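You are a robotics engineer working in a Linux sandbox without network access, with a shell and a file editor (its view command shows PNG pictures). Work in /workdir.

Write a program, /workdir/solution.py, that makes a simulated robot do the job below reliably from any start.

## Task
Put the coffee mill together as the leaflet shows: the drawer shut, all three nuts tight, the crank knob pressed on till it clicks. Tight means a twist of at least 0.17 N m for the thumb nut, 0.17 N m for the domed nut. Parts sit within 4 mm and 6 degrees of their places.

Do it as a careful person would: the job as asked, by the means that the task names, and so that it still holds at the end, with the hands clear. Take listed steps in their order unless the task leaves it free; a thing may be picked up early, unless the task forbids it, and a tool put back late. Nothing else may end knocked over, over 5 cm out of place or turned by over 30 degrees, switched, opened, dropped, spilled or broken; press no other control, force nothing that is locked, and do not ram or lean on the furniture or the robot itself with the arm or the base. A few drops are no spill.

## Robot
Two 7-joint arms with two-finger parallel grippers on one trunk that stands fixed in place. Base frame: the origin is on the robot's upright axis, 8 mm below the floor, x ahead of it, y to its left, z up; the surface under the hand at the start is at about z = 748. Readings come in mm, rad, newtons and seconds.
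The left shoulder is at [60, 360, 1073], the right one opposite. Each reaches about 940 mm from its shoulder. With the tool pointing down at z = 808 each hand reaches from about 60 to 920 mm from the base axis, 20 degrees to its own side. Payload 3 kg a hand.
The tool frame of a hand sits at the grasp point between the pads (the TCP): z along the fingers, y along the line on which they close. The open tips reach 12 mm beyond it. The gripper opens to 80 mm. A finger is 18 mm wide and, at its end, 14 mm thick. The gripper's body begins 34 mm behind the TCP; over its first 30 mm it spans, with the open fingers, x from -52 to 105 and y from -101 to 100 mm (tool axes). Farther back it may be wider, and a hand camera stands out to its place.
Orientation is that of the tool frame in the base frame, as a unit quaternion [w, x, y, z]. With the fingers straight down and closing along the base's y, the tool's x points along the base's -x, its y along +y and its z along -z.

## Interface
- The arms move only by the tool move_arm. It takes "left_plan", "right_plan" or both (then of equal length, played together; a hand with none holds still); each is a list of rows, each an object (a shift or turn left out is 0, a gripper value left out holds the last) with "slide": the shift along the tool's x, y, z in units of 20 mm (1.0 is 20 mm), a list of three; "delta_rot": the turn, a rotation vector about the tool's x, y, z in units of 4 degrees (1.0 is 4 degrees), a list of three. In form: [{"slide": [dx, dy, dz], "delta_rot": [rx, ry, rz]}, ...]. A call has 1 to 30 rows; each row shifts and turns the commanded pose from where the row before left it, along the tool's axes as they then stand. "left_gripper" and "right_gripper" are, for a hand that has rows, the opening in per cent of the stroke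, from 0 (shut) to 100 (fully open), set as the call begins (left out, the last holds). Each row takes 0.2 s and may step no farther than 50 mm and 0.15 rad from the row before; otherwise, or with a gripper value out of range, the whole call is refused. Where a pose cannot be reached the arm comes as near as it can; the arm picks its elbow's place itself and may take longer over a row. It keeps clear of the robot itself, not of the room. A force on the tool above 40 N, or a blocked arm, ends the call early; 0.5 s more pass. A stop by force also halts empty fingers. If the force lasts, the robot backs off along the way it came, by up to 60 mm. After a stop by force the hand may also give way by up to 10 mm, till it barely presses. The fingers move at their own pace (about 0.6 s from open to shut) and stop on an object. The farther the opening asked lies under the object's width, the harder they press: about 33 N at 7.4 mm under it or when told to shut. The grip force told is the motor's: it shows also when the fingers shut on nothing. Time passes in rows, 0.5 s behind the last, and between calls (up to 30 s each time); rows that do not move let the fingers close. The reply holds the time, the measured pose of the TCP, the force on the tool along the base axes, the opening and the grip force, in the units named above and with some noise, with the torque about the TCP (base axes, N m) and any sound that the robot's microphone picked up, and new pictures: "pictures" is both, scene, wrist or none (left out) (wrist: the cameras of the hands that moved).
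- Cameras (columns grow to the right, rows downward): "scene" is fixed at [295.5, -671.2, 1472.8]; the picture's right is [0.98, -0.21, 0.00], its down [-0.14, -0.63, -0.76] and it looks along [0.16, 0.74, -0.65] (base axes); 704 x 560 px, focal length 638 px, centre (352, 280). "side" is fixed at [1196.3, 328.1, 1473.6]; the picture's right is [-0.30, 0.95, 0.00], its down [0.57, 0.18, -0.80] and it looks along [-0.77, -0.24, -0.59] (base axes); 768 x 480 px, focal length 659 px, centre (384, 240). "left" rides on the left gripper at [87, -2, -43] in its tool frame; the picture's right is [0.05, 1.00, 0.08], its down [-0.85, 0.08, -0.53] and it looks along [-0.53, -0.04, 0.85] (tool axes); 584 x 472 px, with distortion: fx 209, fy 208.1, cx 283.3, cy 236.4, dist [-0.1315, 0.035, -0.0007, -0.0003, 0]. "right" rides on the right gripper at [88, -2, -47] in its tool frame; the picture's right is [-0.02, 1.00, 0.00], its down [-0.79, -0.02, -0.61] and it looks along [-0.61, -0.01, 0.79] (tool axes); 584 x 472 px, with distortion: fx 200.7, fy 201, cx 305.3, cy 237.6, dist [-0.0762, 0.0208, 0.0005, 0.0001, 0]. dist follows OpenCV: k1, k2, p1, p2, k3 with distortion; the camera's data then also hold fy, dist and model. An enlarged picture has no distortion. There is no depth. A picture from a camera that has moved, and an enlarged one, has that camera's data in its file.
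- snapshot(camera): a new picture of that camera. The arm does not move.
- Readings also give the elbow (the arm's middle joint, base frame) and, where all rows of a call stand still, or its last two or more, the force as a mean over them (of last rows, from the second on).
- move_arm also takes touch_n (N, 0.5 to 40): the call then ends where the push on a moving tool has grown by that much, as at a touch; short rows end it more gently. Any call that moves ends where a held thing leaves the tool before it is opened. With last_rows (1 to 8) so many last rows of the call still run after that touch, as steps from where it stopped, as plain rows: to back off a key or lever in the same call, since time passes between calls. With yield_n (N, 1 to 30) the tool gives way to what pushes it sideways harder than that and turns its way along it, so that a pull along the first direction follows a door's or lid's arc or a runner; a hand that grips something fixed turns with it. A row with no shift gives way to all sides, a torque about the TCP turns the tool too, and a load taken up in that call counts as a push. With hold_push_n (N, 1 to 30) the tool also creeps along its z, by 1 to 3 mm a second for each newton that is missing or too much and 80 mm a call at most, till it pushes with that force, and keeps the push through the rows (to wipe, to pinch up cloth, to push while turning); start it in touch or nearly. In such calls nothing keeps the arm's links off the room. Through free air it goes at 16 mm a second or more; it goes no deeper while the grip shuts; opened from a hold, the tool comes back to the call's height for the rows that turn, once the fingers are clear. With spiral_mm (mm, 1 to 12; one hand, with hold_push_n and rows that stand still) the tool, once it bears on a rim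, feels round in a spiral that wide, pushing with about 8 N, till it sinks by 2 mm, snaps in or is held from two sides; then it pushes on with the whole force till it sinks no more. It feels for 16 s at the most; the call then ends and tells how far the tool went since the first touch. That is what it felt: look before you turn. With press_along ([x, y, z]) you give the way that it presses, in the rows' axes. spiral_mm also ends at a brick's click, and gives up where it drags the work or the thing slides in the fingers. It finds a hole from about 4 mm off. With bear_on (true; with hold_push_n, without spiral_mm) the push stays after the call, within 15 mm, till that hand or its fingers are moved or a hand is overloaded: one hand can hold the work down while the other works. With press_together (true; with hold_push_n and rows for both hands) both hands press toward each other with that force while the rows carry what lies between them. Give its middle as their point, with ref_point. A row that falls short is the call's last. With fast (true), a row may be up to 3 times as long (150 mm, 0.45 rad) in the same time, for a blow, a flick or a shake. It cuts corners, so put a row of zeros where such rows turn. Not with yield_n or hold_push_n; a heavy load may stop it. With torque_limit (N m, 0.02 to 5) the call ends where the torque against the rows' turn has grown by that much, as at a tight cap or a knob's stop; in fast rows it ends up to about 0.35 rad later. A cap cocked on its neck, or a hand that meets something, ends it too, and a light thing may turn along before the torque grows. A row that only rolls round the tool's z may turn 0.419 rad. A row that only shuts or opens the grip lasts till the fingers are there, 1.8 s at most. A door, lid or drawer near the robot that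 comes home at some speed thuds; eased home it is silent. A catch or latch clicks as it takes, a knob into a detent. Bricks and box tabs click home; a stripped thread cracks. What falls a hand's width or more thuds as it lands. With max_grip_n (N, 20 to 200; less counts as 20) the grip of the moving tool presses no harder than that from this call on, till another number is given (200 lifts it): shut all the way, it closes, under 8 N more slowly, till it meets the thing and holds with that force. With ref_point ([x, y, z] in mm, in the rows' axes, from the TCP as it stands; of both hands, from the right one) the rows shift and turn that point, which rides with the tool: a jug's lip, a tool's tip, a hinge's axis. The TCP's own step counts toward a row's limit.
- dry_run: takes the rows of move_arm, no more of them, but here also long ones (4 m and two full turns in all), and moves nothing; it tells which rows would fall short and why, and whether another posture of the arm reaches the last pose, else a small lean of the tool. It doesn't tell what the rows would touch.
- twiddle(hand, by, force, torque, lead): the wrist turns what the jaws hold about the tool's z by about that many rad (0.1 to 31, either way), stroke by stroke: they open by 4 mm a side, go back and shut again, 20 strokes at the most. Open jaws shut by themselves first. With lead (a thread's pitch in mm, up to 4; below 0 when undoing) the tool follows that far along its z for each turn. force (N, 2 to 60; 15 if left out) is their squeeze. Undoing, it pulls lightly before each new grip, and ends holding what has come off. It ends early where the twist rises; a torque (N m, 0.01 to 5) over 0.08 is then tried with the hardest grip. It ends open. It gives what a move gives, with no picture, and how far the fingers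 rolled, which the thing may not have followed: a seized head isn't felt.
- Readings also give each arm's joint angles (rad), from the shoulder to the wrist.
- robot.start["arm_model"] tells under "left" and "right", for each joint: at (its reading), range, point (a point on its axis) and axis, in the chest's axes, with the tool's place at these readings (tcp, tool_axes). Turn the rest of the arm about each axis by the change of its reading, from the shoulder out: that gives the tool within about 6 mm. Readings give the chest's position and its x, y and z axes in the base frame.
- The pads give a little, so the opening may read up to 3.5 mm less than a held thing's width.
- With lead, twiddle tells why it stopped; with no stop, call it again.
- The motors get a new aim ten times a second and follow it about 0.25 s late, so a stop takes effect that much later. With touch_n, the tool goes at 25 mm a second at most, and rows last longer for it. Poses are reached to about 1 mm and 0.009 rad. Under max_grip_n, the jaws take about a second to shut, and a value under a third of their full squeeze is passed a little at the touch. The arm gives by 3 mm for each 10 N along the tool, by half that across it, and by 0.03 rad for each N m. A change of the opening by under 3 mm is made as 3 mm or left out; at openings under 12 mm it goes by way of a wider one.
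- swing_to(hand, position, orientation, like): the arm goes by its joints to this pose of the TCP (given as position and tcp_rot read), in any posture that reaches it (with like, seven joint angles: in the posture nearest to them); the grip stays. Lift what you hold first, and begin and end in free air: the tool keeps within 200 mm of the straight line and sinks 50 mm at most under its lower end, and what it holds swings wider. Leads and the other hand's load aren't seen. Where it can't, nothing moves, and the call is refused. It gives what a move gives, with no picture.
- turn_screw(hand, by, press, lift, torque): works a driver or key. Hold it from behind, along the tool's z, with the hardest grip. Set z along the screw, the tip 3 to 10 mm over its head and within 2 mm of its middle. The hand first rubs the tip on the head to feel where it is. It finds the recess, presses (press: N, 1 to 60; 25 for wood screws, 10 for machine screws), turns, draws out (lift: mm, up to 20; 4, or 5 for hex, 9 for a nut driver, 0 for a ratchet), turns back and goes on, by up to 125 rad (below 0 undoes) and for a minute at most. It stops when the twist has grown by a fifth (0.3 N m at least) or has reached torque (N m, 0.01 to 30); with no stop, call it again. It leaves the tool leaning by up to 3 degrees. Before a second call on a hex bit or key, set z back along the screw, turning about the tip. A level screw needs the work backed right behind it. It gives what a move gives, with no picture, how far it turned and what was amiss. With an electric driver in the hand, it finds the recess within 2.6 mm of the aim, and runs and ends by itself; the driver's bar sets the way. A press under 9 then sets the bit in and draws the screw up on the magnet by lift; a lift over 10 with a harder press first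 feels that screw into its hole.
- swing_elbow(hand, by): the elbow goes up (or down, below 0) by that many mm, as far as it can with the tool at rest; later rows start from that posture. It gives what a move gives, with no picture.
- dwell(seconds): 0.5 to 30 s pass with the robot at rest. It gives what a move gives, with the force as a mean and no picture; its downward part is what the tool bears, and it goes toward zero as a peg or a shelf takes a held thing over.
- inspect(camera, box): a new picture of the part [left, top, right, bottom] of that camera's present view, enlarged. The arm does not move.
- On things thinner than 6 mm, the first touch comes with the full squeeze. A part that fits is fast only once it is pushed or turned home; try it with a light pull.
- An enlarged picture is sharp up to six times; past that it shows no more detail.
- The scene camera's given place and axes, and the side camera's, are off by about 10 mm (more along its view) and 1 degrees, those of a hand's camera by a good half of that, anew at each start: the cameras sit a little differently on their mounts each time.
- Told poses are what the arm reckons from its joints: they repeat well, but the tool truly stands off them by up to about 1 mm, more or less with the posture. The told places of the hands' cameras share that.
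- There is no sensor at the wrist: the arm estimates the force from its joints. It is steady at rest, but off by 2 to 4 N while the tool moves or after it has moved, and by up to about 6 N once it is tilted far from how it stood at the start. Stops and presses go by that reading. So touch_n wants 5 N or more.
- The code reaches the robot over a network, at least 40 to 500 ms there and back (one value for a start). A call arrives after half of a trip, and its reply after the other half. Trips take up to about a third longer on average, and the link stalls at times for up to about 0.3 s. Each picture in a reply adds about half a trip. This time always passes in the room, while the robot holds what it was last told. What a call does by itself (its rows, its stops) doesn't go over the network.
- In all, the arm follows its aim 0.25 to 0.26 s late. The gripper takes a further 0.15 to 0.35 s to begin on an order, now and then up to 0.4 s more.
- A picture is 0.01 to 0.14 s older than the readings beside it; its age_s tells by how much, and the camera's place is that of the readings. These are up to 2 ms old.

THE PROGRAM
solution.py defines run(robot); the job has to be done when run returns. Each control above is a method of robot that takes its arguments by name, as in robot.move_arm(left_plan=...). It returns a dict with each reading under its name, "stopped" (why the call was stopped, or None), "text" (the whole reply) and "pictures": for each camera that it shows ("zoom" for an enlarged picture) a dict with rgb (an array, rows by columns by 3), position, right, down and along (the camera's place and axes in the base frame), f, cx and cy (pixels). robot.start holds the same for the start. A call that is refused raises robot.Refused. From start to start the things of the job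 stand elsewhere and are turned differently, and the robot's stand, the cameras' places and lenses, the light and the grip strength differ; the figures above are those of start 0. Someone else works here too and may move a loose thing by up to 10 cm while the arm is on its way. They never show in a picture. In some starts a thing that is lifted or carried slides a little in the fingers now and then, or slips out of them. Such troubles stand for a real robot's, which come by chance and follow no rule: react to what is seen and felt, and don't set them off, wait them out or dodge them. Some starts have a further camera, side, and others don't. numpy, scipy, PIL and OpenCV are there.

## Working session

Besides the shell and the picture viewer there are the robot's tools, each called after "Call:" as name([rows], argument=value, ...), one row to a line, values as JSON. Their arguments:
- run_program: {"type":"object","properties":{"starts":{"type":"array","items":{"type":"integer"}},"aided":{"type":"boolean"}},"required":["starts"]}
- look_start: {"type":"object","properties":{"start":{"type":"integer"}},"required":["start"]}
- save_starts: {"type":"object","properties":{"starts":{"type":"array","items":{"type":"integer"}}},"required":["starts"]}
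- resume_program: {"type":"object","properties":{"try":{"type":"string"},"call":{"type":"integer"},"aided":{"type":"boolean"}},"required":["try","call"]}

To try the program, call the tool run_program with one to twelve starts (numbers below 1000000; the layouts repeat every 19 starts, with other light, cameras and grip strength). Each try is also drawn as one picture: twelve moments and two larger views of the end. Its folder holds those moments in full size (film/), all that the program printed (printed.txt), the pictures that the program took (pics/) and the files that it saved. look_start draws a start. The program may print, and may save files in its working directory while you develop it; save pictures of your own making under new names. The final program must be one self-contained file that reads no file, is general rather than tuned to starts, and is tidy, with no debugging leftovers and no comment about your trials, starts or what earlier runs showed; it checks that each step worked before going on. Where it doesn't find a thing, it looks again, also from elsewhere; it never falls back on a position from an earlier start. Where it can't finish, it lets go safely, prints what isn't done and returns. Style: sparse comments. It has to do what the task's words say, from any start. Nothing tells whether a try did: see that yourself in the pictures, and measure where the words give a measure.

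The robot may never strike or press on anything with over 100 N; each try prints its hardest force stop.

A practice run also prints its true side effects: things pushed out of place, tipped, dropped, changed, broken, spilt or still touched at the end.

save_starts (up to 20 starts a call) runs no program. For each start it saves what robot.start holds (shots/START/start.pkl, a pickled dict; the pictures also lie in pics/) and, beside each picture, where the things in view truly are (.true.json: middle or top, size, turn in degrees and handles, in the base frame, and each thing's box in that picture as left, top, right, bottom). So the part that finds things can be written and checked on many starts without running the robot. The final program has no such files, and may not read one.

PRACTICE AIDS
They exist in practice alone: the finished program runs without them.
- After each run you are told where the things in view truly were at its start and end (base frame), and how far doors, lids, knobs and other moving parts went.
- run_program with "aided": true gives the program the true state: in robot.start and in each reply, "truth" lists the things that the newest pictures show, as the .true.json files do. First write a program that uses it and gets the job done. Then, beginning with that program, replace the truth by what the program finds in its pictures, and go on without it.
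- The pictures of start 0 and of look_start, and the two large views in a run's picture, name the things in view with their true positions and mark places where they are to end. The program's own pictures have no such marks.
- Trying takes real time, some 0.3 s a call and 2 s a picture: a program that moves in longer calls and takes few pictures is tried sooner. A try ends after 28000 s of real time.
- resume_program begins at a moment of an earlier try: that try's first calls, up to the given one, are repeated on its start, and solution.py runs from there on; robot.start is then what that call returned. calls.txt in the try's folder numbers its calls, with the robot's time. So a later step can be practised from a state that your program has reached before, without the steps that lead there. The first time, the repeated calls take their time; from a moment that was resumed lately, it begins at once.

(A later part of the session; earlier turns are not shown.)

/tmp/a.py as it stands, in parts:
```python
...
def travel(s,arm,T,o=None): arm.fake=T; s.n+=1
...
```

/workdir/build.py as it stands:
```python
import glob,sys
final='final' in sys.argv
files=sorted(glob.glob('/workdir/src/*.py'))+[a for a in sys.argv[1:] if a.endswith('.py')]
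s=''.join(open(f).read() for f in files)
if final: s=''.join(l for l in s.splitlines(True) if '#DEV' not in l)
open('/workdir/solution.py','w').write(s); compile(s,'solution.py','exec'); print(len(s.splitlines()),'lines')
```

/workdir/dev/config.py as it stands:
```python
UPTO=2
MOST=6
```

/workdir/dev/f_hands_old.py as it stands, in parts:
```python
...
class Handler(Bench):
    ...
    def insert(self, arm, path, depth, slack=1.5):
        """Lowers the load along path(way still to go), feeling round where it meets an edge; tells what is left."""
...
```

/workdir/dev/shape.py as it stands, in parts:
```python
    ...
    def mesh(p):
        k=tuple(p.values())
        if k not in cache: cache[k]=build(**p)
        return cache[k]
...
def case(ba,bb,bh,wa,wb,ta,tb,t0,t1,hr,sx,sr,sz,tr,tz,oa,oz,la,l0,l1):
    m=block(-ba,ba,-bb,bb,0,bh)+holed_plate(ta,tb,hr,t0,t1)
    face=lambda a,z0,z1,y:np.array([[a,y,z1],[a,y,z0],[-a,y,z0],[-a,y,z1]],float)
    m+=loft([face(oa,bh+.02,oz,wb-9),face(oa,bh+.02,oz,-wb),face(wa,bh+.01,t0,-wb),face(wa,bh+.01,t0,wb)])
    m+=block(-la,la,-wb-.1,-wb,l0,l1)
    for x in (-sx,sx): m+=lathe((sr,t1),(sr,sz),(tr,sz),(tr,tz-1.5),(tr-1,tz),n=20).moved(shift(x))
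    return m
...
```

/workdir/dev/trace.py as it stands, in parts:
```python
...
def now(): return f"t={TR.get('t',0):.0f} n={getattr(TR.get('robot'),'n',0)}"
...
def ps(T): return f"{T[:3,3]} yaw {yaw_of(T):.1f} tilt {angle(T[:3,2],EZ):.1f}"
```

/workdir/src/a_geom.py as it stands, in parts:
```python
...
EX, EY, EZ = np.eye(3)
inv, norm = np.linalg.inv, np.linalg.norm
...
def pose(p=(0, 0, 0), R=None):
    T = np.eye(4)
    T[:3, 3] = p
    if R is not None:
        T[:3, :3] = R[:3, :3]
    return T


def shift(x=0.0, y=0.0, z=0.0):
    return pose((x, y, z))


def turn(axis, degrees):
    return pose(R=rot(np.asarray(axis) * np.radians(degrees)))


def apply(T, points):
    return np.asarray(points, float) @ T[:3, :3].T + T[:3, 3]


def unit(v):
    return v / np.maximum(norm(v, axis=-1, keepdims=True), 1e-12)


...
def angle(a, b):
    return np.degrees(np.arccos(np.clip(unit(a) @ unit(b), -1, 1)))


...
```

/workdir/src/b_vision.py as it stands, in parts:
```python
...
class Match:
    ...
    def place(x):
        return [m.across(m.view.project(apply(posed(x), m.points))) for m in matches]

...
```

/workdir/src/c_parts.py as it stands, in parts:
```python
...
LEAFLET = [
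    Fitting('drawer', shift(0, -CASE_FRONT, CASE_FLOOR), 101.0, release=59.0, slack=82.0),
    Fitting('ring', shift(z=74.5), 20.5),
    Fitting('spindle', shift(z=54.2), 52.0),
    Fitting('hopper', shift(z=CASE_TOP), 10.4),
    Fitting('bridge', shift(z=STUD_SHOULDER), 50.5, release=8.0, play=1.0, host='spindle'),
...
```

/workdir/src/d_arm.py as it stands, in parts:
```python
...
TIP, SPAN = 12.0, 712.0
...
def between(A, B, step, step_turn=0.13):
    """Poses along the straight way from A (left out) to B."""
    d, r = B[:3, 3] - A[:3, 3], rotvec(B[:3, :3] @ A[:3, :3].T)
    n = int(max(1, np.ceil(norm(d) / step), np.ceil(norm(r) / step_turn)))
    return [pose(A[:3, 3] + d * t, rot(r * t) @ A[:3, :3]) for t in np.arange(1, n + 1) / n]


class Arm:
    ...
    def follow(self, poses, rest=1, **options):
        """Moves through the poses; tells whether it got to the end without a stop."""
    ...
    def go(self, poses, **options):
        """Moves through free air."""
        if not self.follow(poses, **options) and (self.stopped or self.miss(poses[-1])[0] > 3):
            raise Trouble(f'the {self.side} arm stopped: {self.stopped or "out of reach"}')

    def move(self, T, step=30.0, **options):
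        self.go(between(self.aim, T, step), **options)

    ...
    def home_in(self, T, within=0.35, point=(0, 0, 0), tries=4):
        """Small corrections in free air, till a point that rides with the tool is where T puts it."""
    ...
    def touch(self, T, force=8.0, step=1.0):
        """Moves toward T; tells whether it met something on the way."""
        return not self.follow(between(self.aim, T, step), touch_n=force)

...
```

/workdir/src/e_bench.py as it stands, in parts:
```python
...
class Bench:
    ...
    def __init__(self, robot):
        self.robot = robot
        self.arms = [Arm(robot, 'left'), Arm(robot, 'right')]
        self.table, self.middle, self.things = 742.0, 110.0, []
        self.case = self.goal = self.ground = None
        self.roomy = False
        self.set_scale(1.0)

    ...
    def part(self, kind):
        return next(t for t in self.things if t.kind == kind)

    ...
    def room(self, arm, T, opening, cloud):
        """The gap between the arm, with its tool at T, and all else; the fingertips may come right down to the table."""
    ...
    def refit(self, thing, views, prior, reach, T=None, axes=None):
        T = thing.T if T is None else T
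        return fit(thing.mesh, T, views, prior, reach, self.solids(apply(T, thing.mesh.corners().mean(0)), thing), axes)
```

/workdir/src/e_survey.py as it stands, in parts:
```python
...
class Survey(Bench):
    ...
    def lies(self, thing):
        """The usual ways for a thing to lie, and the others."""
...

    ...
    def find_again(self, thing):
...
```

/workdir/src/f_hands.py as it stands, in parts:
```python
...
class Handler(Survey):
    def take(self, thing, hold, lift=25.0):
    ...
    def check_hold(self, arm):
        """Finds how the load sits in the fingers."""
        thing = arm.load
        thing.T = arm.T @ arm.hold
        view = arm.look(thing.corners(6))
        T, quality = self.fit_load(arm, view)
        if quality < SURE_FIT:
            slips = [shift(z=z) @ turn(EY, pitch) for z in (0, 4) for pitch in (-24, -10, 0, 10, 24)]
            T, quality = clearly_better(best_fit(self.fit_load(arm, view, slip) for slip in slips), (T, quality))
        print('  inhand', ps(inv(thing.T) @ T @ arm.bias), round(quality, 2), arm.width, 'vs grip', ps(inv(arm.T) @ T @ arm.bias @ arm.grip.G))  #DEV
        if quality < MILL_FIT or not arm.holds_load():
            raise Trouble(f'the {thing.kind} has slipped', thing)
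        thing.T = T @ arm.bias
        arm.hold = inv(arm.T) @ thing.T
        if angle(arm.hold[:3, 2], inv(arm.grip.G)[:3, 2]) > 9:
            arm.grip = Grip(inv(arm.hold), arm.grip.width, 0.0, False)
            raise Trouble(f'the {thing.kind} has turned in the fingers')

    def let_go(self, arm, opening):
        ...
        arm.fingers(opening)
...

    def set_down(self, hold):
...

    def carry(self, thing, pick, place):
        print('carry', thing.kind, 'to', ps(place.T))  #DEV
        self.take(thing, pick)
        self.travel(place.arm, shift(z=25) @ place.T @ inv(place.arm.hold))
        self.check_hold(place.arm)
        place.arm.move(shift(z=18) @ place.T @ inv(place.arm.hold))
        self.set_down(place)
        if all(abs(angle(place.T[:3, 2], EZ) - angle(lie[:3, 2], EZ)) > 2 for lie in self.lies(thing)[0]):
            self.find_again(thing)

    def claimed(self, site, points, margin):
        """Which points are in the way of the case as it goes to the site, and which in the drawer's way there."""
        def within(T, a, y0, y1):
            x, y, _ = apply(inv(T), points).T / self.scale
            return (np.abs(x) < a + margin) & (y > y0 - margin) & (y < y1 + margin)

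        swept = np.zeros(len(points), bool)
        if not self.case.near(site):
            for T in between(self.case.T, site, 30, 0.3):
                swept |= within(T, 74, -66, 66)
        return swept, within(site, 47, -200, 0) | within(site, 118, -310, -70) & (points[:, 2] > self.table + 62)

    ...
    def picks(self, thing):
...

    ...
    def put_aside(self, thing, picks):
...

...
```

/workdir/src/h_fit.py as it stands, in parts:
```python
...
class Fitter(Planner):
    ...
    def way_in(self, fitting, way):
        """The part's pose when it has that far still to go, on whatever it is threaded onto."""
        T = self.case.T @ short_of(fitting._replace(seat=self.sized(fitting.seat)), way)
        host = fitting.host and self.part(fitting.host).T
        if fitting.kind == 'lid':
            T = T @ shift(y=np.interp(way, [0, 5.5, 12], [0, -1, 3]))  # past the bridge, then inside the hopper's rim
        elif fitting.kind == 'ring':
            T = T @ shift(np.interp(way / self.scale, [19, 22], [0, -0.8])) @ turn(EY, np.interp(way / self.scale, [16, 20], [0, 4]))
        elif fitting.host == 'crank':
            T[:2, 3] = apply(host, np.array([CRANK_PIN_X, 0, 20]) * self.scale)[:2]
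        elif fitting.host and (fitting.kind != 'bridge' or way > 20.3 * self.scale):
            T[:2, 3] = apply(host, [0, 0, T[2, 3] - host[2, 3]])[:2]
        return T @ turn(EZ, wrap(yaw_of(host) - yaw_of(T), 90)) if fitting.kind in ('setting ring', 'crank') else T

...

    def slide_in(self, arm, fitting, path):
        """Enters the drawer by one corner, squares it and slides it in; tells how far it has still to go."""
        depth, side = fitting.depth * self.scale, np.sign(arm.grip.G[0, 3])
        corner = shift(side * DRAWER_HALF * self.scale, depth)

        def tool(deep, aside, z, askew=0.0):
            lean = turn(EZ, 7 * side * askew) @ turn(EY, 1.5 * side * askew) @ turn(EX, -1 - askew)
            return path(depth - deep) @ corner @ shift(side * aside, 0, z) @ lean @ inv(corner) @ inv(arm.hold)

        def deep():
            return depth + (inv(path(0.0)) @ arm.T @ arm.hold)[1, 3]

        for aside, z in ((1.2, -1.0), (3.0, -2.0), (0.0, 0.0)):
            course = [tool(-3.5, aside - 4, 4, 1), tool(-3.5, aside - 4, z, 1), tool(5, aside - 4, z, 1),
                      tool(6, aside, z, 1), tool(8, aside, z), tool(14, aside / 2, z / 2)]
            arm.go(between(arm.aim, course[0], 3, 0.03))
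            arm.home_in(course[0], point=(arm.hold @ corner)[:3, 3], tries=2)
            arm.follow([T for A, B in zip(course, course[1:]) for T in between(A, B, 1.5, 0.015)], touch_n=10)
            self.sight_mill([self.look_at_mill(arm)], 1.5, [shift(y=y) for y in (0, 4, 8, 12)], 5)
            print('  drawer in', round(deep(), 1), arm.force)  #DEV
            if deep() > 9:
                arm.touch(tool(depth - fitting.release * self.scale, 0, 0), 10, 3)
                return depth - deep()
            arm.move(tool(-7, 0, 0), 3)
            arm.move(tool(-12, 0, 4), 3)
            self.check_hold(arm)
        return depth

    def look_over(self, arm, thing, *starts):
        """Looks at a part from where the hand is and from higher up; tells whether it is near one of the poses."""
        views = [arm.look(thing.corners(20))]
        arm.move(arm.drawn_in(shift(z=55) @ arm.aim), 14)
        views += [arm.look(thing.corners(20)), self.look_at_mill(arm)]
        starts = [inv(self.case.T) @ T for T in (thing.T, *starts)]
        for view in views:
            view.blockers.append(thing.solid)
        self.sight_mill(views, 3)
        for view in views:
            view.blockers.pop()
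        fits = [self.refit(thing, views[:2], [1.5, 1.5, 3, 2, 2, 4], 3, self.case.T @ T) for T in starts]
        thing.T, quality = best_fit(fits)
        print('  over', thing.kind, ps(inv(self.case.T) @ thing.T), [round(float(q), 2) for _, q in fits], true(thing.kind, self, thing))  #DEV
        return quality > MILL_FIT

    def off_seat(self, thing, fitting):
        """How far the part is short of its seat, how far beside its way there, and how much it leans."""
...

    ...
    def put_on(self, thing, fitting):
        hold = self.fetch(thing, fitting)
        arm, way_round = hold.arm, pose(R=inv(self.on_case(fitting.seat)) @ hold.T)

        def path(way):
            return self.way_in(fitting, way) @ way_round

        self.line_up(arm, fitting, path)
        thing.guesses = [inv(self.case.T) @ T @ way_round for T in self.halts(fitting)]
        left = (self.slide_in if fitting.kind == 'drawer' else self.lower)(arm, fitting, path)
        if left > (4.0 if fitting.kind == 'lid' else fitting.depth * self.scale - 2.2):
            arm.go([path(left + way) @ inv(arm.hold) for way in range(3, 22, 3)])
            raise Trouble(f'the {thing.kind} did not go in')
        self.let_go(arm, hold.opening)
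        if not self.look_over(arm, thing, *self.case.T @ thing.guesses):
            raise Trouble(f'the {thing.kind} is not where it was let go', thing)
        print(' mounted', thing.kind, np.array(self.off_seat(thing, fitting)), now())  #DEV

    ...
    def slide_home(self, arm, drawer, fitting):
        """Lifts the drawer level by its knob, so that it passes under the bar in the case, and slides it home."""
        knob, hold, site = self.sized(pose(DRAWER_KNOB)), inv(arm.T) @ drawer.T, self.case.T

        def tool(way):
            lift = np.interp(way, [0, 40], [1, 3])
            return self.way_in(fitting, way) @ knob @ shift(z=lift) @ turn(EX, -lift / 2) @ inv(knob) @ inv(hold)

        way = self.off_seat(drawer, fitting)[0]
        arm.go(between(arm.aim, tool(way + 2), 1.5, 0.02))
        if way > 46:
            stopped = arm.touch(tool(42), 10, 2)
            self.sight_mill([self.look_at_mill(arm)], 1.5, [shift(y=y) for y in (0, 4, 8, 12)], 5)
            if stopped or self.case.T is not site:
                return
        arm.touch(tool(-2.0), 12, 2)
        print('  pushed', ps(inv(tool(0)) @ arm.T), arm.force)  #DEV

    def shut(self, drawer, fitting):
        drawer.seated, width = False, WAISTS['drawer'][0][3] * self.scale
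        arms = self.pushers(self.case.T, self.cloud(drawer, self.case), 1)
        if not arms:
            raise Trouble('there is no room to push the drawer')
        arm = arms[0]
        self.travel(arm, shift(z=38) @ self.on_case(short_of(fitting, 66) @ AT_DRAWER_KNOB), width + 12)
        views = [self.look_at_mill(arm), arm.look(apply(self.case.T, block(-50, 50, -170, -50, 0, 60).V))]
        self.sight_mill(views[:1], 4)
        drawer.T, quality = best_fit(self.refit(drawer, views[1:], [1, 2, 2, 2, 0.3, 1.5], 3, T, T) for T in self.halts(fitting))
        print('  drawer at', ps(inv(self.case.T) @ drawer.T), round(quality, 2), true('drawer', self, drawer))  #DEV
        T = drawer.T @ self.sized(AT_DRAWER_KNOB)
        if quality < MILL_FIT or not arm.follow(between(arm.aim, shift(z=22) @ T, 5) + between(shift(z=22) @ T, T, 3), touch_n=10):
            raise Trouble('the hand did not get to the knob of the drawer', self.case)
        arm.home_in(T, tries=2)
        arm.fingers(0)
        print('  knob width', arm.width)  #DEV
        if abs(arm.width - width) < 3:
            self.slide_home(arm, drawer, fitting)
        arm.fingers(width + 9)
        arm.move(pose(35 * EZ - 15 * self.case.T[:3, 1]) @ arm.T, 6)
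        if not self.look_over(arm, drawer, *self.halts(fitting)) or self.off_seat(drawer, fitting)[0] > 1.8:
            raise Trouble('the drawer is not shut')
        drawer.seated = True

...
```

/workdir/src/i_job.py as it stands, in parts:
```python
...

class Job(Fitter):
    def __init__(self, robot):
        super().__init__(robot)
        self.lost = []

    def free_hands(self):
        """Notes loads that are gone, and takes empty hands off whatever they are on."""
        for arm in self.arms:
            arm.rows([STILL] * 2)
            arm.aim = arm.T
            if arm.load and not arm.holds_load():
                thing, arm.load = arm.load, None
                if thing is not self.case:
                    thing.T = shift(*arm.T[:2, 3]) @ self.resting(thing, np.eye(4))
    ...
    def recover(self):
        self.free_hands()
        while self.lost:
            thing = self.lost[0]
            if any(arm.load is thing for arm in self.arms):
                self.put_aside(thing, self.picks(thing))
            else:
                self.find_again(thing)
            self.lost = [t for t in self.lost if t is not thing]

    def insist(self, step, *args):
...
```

```bash
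cd /workdir && cat dev/fits.py | head -20; ls runs/036_start35/fit | grep "^0106\|^0105\|^0104" | head -3; python3 dev/fits.py 2 420 036_35:106,121; cat src/d_arm.py
```

```text
import sys,glob,os
sys.path.insert(0,'/workdir/dev'); from mont import mont
# fits.py cols width run_start:call,call/k ...
fs=[]
for a in sys.argv[3:]:
    d,ns=a.split(':'); r,s=d.split('_')
    for n in ns.split(','):
        n,_,k=n.partition('/'); n=int(n); L=[]
        while not L: L=sorted(glob.glob(f'/workdir/runs/{r}_start{s}/fit/{n:04d}_*'),key=os.path.getmtime); n-=1
        fs.append(L[min(int(k or 0),len(L)-1)])
print([os.path.basename(f) for f in fs])
mont(fs,int(sys.argv[1]),'/workdir/v/a.png',int(sys.argv[2]))
0106_05.jpg
0106_06.jpg
0106_07.jpg
['0106_05.jpg', '0121_38.jpg']


# ---------------------------------------------------------------- arms

TIP, SPAN = 12.0, 712.0
STILL = {'slide': [0.0, 0.0, 0.0]}
WRIST_BOX = np.array([[-70, 88, -120, 120, -70, 62]])
FOREARM_BOX = np.array([[-300, 0, -120, 120, -58, 58]])


class Trouble(Exception):
    """A step did not work; the things named with it may no longer be where they were."""

    def __init__(self, message, *things):
        super().__init__(message)
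        self.things = things


def hand_boxes(width):
    """The hand as boxes (x0, x1, y0, y1, z0, z1) in the tool frame."""
    w = width / 2
    finger = np.array([[-5.5, 5.5, w, w + 13.8, 9, TIP], [-8.8, 8.8, w, w + 14.2, -5, 9.5],
                       [-9.5, 9.5, w + 7, w + 22, -12, -5], [-10, 10, w + 12, w + 29, -19, -12],
                       [-10.5, 10.5, w + 15, w + 36, -35, -19]])
    other = finger[:, [0, 1, 3, 2, 4, 5]] * [1, 1, -1, -1, 1, 1]
    body = [[-21, 21, -102, 102, -56, -34], [-27, 27, -103, 103, -76, -56], [-33, 33, -112, 112, -130, -76],
            [-53, -20, -19, 19, -90, -36], [70, 110, -20, 18, -82, -38], [30, 80, -9, 7, -104, -62],
            [-62, 62, -85, 85, -165, -110], [-55, 55, -55, 55, -260, -165]]
    return np.vstack([finger, other, body])


def pads_mesh(width):
    def face(y):
        half = np.array([[5.4, y, 12.25], [7.7, y, 10.9], [8.77, y, 8.5], [8.77, y, -5.2]])
        return np.vstack([half, half[::-1] * [-1, 1, 1]])

    pad = loft([face(width / 2), face(width / 2 + 9.45)])
    return pad + pad.moved(turn(EZ, 180))


def hand_mesh(width):
    """What the hand hides from its own camera, with a little to spare."""
    w = width / 2 - 0.25
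    finger = (loft([oblong(-11, 11, w + 9, w + 42, -36), oblong(-11, 11, w + 10, w + 39, -24),
                    oblong(-9.5, 9.5, w + 7, w + 17, -5)]) + block(-9.2, 9.2, w, w + 15, -5.8, 11))
    return finger + finger.moved(turn(EZ, 180)) + block(-19, 22, -104, 104, -100, -32.5)


def tool_pose(p, yaw, lean=(0.0, 0.0, 0.0)):
    return pose(p, rot(lean)) @ turn(EZ, yaw) @ DOWN


def lean_and_yaw(T):
    down = -T[:3, 2]
    lean = unit(np.cross(EZ, down)) * np.radians(angle(EZ, down))
    return lean, yaw_of(pose(R=rot(-lean)) @ T @ DOWN)


def drawn_back(T, way):
    """The tool's pose moved upward in the plane of the pads."""
    return pose(way * unit(EZ - T[2, 1] * T[:3, 1])) @ T


def between(A, B, step, step_turn=0.13):
    """Poses along the straight way from A (left out) to B."""
    d, r = B[:3, 3] - A[:3, 3], rotvec(B[:3, :3] @ A[:3, :3].T)
    n = int(max(1, np.ceil(norm(d) / step), np.ceil(norm(r) / step_turn)))
    return [pose(A[:3, 3] + d * t, rot(r * t) @ A[:3, :3]) for t in np.arange(1, n + 1) / n]


class Arm:
    def __init__(self, robot, side):
        self.robot, self.side = robot, side
        self.sign = 1 if side == 'left' else -1
        model = robot.start['arm_model'][side]
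        self.chest = pose(robot.start['chest position'], np.array(robot.start['chest axes']).T)
        self.q_at, self.limits = np.array(model['at']), np.array(model['range'])
        self.pivots, self.axes = np.array(model['point']), unit(np.array(model['axis']))
        self.tool_at = pose(model['tcp'], np.array(model['tool_axes']).T)
        self.shoulder = apply(self.chest, self.pivots[0])
        # what the told poses are off by: in base axes, in the tool's and in the camera's
        self.drift = self.offset = self.mount = np.eye(4)
        self.read(robot.start)
        self.aim = self.T
        self.lens = robot.start['pictures'].get(side) or robot.snapshot(camera=side)['pictures'][side]
        self.bracket = inv(self.T) @ camera_pose(self.lens)
        self.load = self.grip = self.hold = self.bias = None

    def read(self, reply):
        w, x, y, z = reply[self.side + '_tcp_rot']
        self.told = pose(reply[self.side + '_position'], Rotation.from_quat([x, y, z, w]).as_matrix())
        self.q = np.array(reply[self.side + '_joint angles'])
        self.elbow = np.array(reply[self.side + '_elbow'])
        self.force = np.array(reply[self.side + '_ft_force'])
        self.torque = np.array(reply[self.side + '_torque'])
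        self.width = reply[self.side + '_grip_width']
        self.squeeze = reply[self.side + '_finger_force']
        self.stopped, self.text = reply['stopped'], reply['text']
        trace_reply(self, reply)  #DEV

    @property
    def T(self):
        return self.drift @ self.told @ self.offset

    @property
    def camera(self):
        """The camera's pose in the tool frame."""
        return inv(self.offset) @ self.bracket @ self.mount

    def chain(self, q):
        T, pivots, axes = self.chest, [], []
        for pivot, axis, a in zip(self.pivots, self.axes, q - self.q_at):
            pivots.append(apply(T, pivot))
            axes.append(T[:3, :3] @ axis)
            R = rot(axis * a)
            T = T @ pose(pivot - R @ pivot, R)
        return T @ self.tool_at, np.array(pivots), np.array(axes)

    def bearing(self, p):
        return np.degrees(np.arctan2(p[1] - self.shoulder[1], p[0] - self.shoulder[0]))

    def easy_yaw(self, p):
        """The hand's yaw at p with the last joint in the middle of its range."""
        return self.bearing(p) + self.sign * np.degrees(self.limits[6].mean())

    def twist(self, T):
        return wrap(lean_and_yaw(T)[1] - self.easy_yaw(apply(T, [0, 0, -200])))

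    def wrist(self, T):
        """The wrist's frame with the tool at T: x toward the hand, z as the tool's."""
        flange, z = apply(T, [0, 0, -207]), T[:3, 2]
        y = unit(np.cross(z, (flange - self.shoulder) * [1, 1, 0]))
        return pose(flange, np.c_[np.cross(y, z), y, z]) @ shift(-88)

    def bulk(self, T, opening):
        """The hand, the wrist and the forearm, as (boxes, pose)."""
        wrist = self.wrist(T)
        back = self.shoulder - wrist[:3, 3]
        bend = np.arccos(np.clip((393 ** 2 + back @ back - 327 ** 2) / (2 * 393 * norm(back)), -1, 1))
        rise = 90 - angle(back, EZ) + np.degrees(bend)
        forearm = pose(wrist[:3, 3]) @ turn(EZ, self.bearing(wrist[:3, 3])) @ turn(EY, rise)
        return [(hand_boxes(opening), T), (WRIST_BOX, wrist), (FOREARM_BOX, forearm)]

    def strain(self, T):
        """How awkward it is to hold the tool at T; infinite where it is plainly out of reach."""
        flange = apply(T, [0, 0, -207]) - self.shoulder
        ahead = flange * [1, 1, 0]
        wrist = flange - 88 * unit(ahead - (ahead @ T[:3, 2]) * T[:3, 2])
        span, twist, lean = norm(wrist), abs(self.twist(T)), angle(-T[:3, 2], EZ)
        if not 235 < span < SPAN or norm(wrist[:2]) < 200 or twist > 140 or lean > 53:
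            return np.inf
        return (twist / 100) ** 4 + ((span - 460) / 215) ** 8 + lean / 8

    def drawn_in(self, T, spare=5.0):
        """T moved level toward the shoulder as far as the arm needs to reach it."""
        wrist = self.wrist(T)[:3, 3] - self.shoulder
        excess = norm(wrist[:2]) - np.sqrt(max((SPAN - spare) ** 2 - wrist[2] ** 2, 0))
        return pose(-max(excess, 0) * unit(wrist * [1, 1, 0])) @ T

    def posture(self, T):
        """Joint angles, elbow up and well inside their ranges, that reach T; None if there are none."""
        q = np.array([-self.sign * np.radians(self.bearing(T[:3, 3])), 0.4, 0, 1.9, 0, 0.85,
                      self.limits[6].mean() + self.sign * np.radians(self.twist(T))])
        ease = np.array([1, 1, 0.25, 1, 1, 1, 1])
        for _ in range(25):
            at, pivots, axes = self.chain(q)
            error = np.r_[(T[:3, 3] - at[:3, 3]) / 300, cv2.Rodrigues(T[:3, :3] @ at[:3, :3].T)[0].ravel()]
            if norm(error) < 3e-3:
                spare = np.minimum(q - self.limits[:, 0], self.limits[:, 1] - q)
                return q if (spare > [0.15, 0.1, 0.15, 0.12, 0.2, 0.2, 0.3]).all() and q[3] > 0.65 else None
            J = np.vstack([np.cross(axes, at[:3, 3] - pivots).T / 300, axes.T]) * ease
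            step = ease * (J.T @ np.linalg.solve(J @ J.T + 2e-3 * np.eye(6), error))
            q = q + step * min(1.0, 0.5 / np.abs(step).max())
        return None

    def arc(self, A, B, step):
        """Poses from A to B that go round the arm's column and keep the last joint inside its range."""
        def state(T):
            yaw = self.easy_yaw(apply(T, [0, 0, -200])) + self.twist(T)
            return np.r_[self.bearing(T[:3, 3]), norm((T[:3, 3] - self.shoulder)[:2]), T[2, 3], yaw, lean_and_yaw(T)[0]]

        a, b = state(A), state(B)
        way = np.hypot(norm((b - a)[1:3]), np.radians(b[0] - a[0]) * max(a[1], b[1]))
        n = int(max(way / step, (abs(b[3] - a[3]) + np.degrees(norm((b - a)[4:]))) / 7.5)) + 1
        column = shift(*self.shoulder[:2])
        return [tool_pose(apply(column @ turn(EZ, s[0]), [s[1], 0, s[2]]), s[3], s[4:])
                for s in np.linspace(a, b, n + 1)[1:]]

    def rows(self, rows, grip=None, **options):
        if grip is not None:
            options[self.side + '_gripper'] = float(np.clip(grip / 0.8, 0, 100))
        self.read(self.robot.move_arm(**{self.side + '_plan': rows}, **options))

    def follow(self, poses, rest=1, **options):
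        """Moves through the poses; tells whether it got to the end without a stop."""
        rows = []
        for T in poses:
            step = self.offset @ inv(self.aim) @ T @ inv(self.offset)
            step[:3, 3] = step[:3, 3].round(1)  # the robot takes shifts in tenths of a millimetre
            rows.append({'slide': (step[:3, 3] / 20).tolist(), 'delta_rot': (np.degrees(rotvec(step)) / 4).tolist()})
            self.aim = pose((self.aim @ inv(self.offset) @ step @ self.offset)[:3, 3], T)
        rows += [STILL] * rest
        for k in range(0, len(rows), 30):
            self.rows(rows[k:k + 30], **options)
            if self.stopped or 'out of reach' in self.text:
                self.aim = self.T
                return False
        return True

    def go(self, poses, **options):
        """Moves through free air."""
        if not self.follow(poses, **options) and (self.stopped or self.miss(poses[-1])[0] > 3):
            raise Trouble(f'the {self.side} arm stopped: {self.stopped or "out of reach"}')

    def move(self, T, step=30.0, **options):
        self.go(between(self.aim, T, step), **options)

    def miss(self, T):
        return norm(T[:3, 3] - self.T[:3, 3]), np.degrees(norm(rotvec(inv(T) @ self.T)))

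    def home_in(self, T, within=0.35, point=(0, 0, 0), tries=4):
        """Small corrections in free air, till a point that rides with the tool is where T puts it."""
        for k in range(tries):
            error = apply(T, point) - apply(self.T, point)
            if norm(error * [1, 1, 0.5]) < within and self.miss(T)[1] < 0.6:
                break
            self.aim = pose(error * (0.3 if k else 0.0)) @ self.T
            self.move(T)

    def touch(self, T, force=8.0, step=1.0):
        """Moves toward T; tells whether it met something on the way."""
        return not self.follow(between(self.aim, T, step), touch_n=force)

    def fingers(self, width):
        self.rows([STILL] * 2, grip=width, max_grip_n=200)

    def holds_load(self):
        return max(self.grip.width - 5, 0.4 * self.grip.width) < self.width < self.grip.width + 10

    def raise_elbow(self):
        aside = (self.elbow - self.shoulder) @ self.wrist(self.T)[:3, 1]
        if abs(aside) > 110:
            try:
                self.read(self.robot.swing_elbow(hand=self.side, by=250))
            except self.robot.Refused:
                return
            print('  elbow', self.side, round(aside), round((self.elbow - self.shoulder) @ self.wrist(self.T)[:3, 1]), self.q, self.miss(self.aim))  #DEV
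            self.aim = self.T

    def tangled(self):
        return np.abs(self.q[[2, 4]]).max() > 2.0 or np.minimum(self.q - self.limits[:, 0], self.limits[:, 1] - self.q).min() < 0.06

    def swing(self, T):
        """Goes by the joints to T, into the usual posture."""
        told = inv(self.drift) @ T @ inv(self.offset)
        orientation = np.roll(Rotation.from_matrix(told[:3, :3]).as_quat(), 1)
        self.read(self.robot.swing_to(hand=self.side, position=told[:3, 3].tolist(), orientation=orientation.tolist(),
                                      like=self.posture(T).tolist()))
        self.aim = self.T

    def look(self, points):
        """An enlarged picture from the hand's camera that takes in the points."""
        lens = self.lens
        size = np.array(lens['rgb'].shape[1::-1])
        X = apply(inv(self.T @ self.camera), points)
        X = np.c_[np.clip(X[:, :2] / np.maximum(X[:, 2:], 1.0), -1.6, 1.6), np.ones(len(X))]
        K = np.array([[lens['f'], 0, lens['cx']], [0, lens.get('fy', lens['f']), lens['cy']], [0, 0, 1]])
        pixels = cv2.projectPoints(X, np.zeros(3), np.zeros(3), K, np.array(lens.get('dist', [0.0] * 5), float))[0][:, 0]
        lo, hi = np.clip([pixels.min(0), pixels.max(0)], 0, size)
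        half = size / 2 * np.clip(((hi - lo) / size).max(), 1 / 6, 1)
        middle = np.clip((lo + hi) / 2, half, size - half)
        box = [int(round(v)) for v in (*(middle - half), *(middle + half))]
        reply = self.robot.inspect(camera=self.side, box=box)
        trace_picture(self, reply)  #DEV
        return self.view(reply['pictures']['zoom'], self.told, self.width)

    def view(self, picture, told, width):
        view = View(picture, [(hand_mesh(width), self.drift @ told @ self.offset)])
        view.T, view.source = self.drift @ view.T @ self.mount, (picture, told, width)
        return view
```

View /workdir/v/a.png

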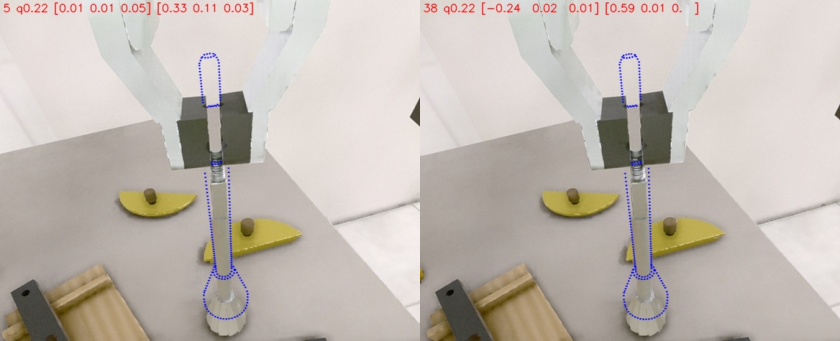

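```bash
cd /workdir && cat > /tmp/e.py <<'E'
import sys; sys.path.insert(0,'/workdir/dev'); from ed import *
sub("""            slips = [shift(z=z) @ turn(EY, pitch) for z in (0, 4) for pitch in (-24, -10, 0, 10, 24)]
""","""            within_pads = np.clip(TIP - 2 - apply(arm.hold, thing.mesh.V)[:, 2].min(), 5, 25)
            slips = [shift(z=z) @ turn(EY, pitch) for z in np.arange(0, within_pads, 4) for pitch in (-24, -10, -4, 0, 4, 10, 24)]
""")
cut('f_hands.py',"    def carry(self","    def claimed",'''    def carry(self, thing, pick, place):
        print('carry', thing.kind, 'to', ps(place.T))  #DEV
        arm = place.arm
        self.take(thing, pick)
        self.travel(arm, shift(z=32) @ place.T @ inv(arm.hold))
        if thing in self.lost:
            arm.touch(shift(z=-4) @ place.T @ inv(arm.hold), step=2)
            self.let_go(arm, place.opening)
            return
        self.check_hold(arm)
        arm.move(shift(z=18) @ place.T @ inv(arm.hold))
        self.set_down(place)
        if all(abs(angle(place.T[:3, 2], EZ) - angle(lie[:3, 2], EZ)) > 2 for lie in self.lies(thing)[0]):
            self.find_again(thing)

''')
sub("""class Job(Fitter):
    def __init__(self, robot):
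        super().__init__(robot)
        self.lost = []

""","""class Job(Fitter):
""")
sub("self.table, self.middle, self.things = 742.0, 110.0, []","self.table, self.middle, self.things, self.lost = 742.0, 110.0, [], []")
sub("""                self.put_aside(thing, self.picks(thing))
            else:
                self.find_again(thing)
""","""                self.put_aside(thing, self.picks(thing))
            self.find_again(thing)
""")
sub("""        elif fitting.kind == 'ring':
            T = T @ shift(np.interp(way / self.scale, [19, 22], [0, -0.8])) @ turn(EY, np.interp(way / self.scale, [16, 20], [0, 4]))
""","")
sub("    def slide_in(self",'''    def tip_in(self, arm, fitting, path):
        """Dips one side of the ring into its hole, brings it up to the wall and lowers the other; tells the way left."""
        depth, cloud = fitting.depth * self.scale, self.cloud(arm.load)

        def tool(side, deep, aside, tilt):
            T = path(depth - deep)
            return pose(T[:3, 3] + aside * side) @ turn(np.cross(EZ, side), tilt) @ pose(R=T) @ inv(arm.hold)

        back = unit(np.cross(arm.T[:3, 1], EZ))
        side = max(back, -back, key=lambda side: min(self.room(arm, tool(side, 2, 1, 7), arm.width, cloud), 3))
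        course = [tool(side, *at) for at in ((-5, -1.5, 7), (-0.6, -1.5, 7), (0.3, 1.8, 7), (4, 1.8, 4), (7, 0.5, 0),
                                             (depth + 3, 0.3, 0))]
        arm.go(between(arm.aim, course[0], 3, 0.03))
        arm.home_in(course[0], point=arm.hold[:3, 3], tries=2)
        for _ in range(3):
            rest = [T for A, B in zip(course, course[1:]) for T in between(A, B, 1.2, 0.02)]
            arm.follow([T for T in rest if (T @ arm.hold)[2, 3] < (arm.T @ arm.hold)[2, 3] + 0.3], touch_n=10)
            left = (arm.T @ arm.hold - path(0.0))[2, 3]
            print('  down to', round(left, 2), side @ back, inv(arm.T)[:3, :3] @ (arm.T @ arm.hold - path(left))[:3, 3], arm.force, now())  #DEV
            if left < fitting.slack:
                break
        return left

    def slide_in(self''')
sub("left = (self.slide_in if fitting.kind == 'drawer' else self.lower)(arm, fitting, path)","left = {'drawer': self.slide_in, 'ring': self.tip_in}.get(fitting.kind, self.lower)(arm, fitting, path)")
sub("""        fits = [self.refit(thing, views[:2], [1.5, 1.5, 3, 2, 2, 4], 3, self.case.T @ T) for T in starts]
""","""        prior = [1.5, 1.5, 0.3, 0.2, 0.2, 1] if thing.kind == 'drawer' else [1.5, 1.5, 3, 2, 2, 4]
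        fits = [self.refit(thing, views[:2], prior, 3, self.case.T @ T) for T in starts]
""")
sub("arm.touch(tool(-2.0), 12, 2)","arm.touch(tool(-3.5), 12, 2)")
sub("self.off_seat(drawer, fitting)[0] > 1.8","self.off_seat(drawer, fitting)[0] > 2.2")
E
python3 /tmp/e.py; cat src/b_vision.py | sed -n '/^def fit(/,/^def [a-eg-z]/p'; grep -n "def turn" -A4 src/a_geom.py; grep -n "saved" runs/036_start{34,45,22}/log.txt | head -30
```

```text
def fit(mesh, T, views, prior, reach, others=(), axes=None):
    """The pose near T at which a mesh meets the edges in the views, and the share of its outline found there.

    prior: how far it may be off, as shifts (mm) and turns (degrees) along the given axes.
    reach: how far from its outline edges are sought at first (mm).
    """
    axes = np.eye(3) if axes is None else axes[:3, :3]
    x, prior = np.zeros(6), np.maximum(np.asarray(prior, float), 1e-3)
    reach = max(reach * np.mean([v.per_mm(apply(T, mesh.V.mean(0))) for v in views]), 4.0)

    def posed(x):
        return nudge(T, np.r_[axes @ x[:3], axes @ x[3:]])

    def place(x):
        return [m.across(m.view.project(apply(posed(x), m.points))) for m in matches]

    for r in np.geomspace(reach, 3.0, 2 + int(np.log2(reach / 3.0) * 1.3)):
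        matches = [Match(mesh, posed(x), v, [*others, *v.blockers], r) for v in views]
        x = settle(matches, place, x, prior, [r / 2, r / 3.2])
    found = np.concatenate([m.pull(a, 1.2)[1] for m, a in zip(matches, place(x))])
    quality = found.sum() / (len(found) + 10)
    trace_fit(mesh, T, posed(x), views, others, quality)  #DEV
    return posed(x), quality


def best_fit(fits):
36:def turn(axis, degrees):
37-    return pose(R=rot(np.asarray(axis) * np.radians(degrees)))
38-
39-
40-def apply(T, points):
runs/036_start34/log.txt:34:== saved 72 survey t=118 n=72
runs/036_start34/log.txt:51:== saved 114 (14, None) t=217 n=114
runs/036_start34/log.txt:65:== saved 143 (2, 2) t=270 n=143
runs/036_start34/log.txt:75:== saved 160 (14, None) t=303 n=160
runs/036_start34/log.txt:84:== saved 178 (14, None) t=330 n=178
runs/036_start34/log.txt:93:== saved 196 (14, None) t=356 n=196
runs/036_start34/log.txt:100:== saved 214 (1, None) t=383 n=214
runs/036_start34/log.txt:143:== saved 268 (13, None) t=490 n=268
runs/036_start34/log.txt:152:== saved 288 (0, None) t=514 n=288
runs/036_start45/log.txt:34:== saved 72 survey t=122 n=72
runs/036_start45/log.txt:44:== saved 97 (14, None) t=186 n=97
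runs/036_start45/log.txt:52:== saved 123 (14, None) t=235 n=123
runs/036_start45/log.txt:68:== saved 153 (2, 2) t=289 n=153
runs/036_start45/log.txt:76:== saved 169 (1, None) t=320 n=169
runs/036_start45/log.txt:119:== saved 222 (13, None) t=424 n=222
runs/036_start45/log.txt:123:== saved 227 (13, None) t=431 n=227
runs/036_start45/log.txt:134:== saved 246 (13, None) t=462 n=246
runs/036_start45/log.txt:168:== saved 331 (0, None) t=610 n=331
runs/036_start22/log.txt:31:== saved 68 survey t=110 n=68
runs/036_start22/log.txt:39:== saved 93 (14, None) t=174 n=93
runs/036_start22/log.txt:64:== saved 144 (2, 2) t=266 n=144
runs/036_start22/log.txt:72:== saved 162 (1, None) t=304 n=162
runs/036_start22/log.txt:102:== saved 202 (13, None) t=375 n=202
runs/036_start22/log.txt:113:== saved 222 (0, None) t=399 n=222
```

```bash
cd /workdir && cat dev/steps_drop.py; cat > dev/steps.py <<'E'
ring=B.part('ring')
B.part('drawer').seated=False
for k in range(4):
    B.insist(B.mount,LEAFLET[1])
    ring.seated=False
    if k<3: B.insist(lambda: B.put_aside(ring,B.picks(ring)))
print('DONE',now())
E
printf 'UPTO=2\nMOST=6\nEXEC=1\nDRAW=False\n' > dev/config.py; python3 build.py dev/trace.py dev/exp2.py
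```

```text
seed=int(os.getcwd().split('start')[-1]); rng=np.random.default_rng(seed+C.get('SEED',0))
TR['most']=999
def throw(t,want):
    picks=B.uncover(t); pick=picks[0]
    if want>50:
        leaning=[h for h in picks if angle(-(h.T@h.grip.G)[:3,2],EZ)>35]
        if leaning: pick=leaning[0]
    B.take(t,pick); a=pick.arm; cloud=B.cloud(t); best=None
    for spot in B.spots(t,cloud,[a])[:2]:
        for k in range(400):
            d=rng.normal(size=2); T=tool_pose((*spot,B.table+110+(60 if t.kind=='spindle' else 0)),a.easy_yaw(spot)+rng.uniform(-90,90),np.r_[unit(d)*np.radians(rng.uniform(20,48)),0])
            e=abs(angle((T@a.hold)[:3,2],EZ)-want)+(30*abs((T@a.hold)[2,0]) if t.kind in ('bridge','crank','lid') else 0)
            if (not best or e<best[0]) and a.strain(T)<9 and B.room(a,T,60,cloud)>15 and B.reaches(a,T): best=e,T
    B.travel(a,best[1]); t.T=a.T@a.hold; a.fingers(min(a.width+30,80)); a.rows([STILL]*8)
    raise Trouble('thrown')
for kind,want in C['KINDS'][seed]:
    t=B.part(kind); f=next(f for f in LEAFLET if f.kind==kind); print('#### ',kind,now())
    try:
        for k in range(3):
            try: throw(t,want)
            except Trouble as e:
                print(e); B.lost+=e.things; B.insist(B.recover)
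                if str(e)=='thrown': break
        print('## lies',kind,ps(t.T),true(kind,B,t))
        B.insist(B.fetch,t,f); a=[a for a in B.arms if a.load][0]; B.check_hold(a); print('## got',kind,true(kind,B,t),now())
        B.insist(B.unload)
    except Exception as e:
        print('## GAVE UP',kind,now(),traceback.format_exc()[-400:]); B.lost=[]
        try: B.free_hands(); B.lost=[]; B.unload()
        except Exception as e: print('## stuck',e); break
2535 lines
```

Call:
run_program(starts=[34,45,22,33], aided=true)

```text
start 34: the simulator could not run this start; take another

start 45: the simulator could not run this start; take another

start 22: the simulator could not run this start; take another

start 33: the simulator could not run this start; take another
```

```bash
cd /workdir; ls -t runs | head -6; ls runs/037_start34 2>/dev/null; df -h /workdir /tmp | cat; free -m; du -sh runs; ps aux --sort=-%mem | head -5 | cut -c1-150
```

```text
036_start45
036_start34
036_start47
036_start22
036_start23
036_start41
Filesystem      Size  Used Avail Use% Mounted on
/dev/vda        252G  7.0G   75G   9% /
/dev/vda        252G  7.0G   75G   9% /
               total        used        free      shared  buff/cache   available
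Mem:            3984         346        3688          13         147        3638
Swap:              0           0           0
5.3G	runs
USER       PID %CPU %MEM    VSZ   RSS TTY      STAT START   TIME COMMAND
root         1  0.3  0.3  67308 15124 ?        S<Ll 10:45   1:56 /process_api --firecracker-init --addr 0.0.0.0:2024 --max-ws-buffer-size 32768 --bloc
agent    11466  0.0  0.1   7112  4228 ?        R    21:08   0:00 ps aux --sort=-%mem
agent      449  0.0  0.0   6228  3704 ?        Ss   10:45   0:00 bash /dev/fd/3
```

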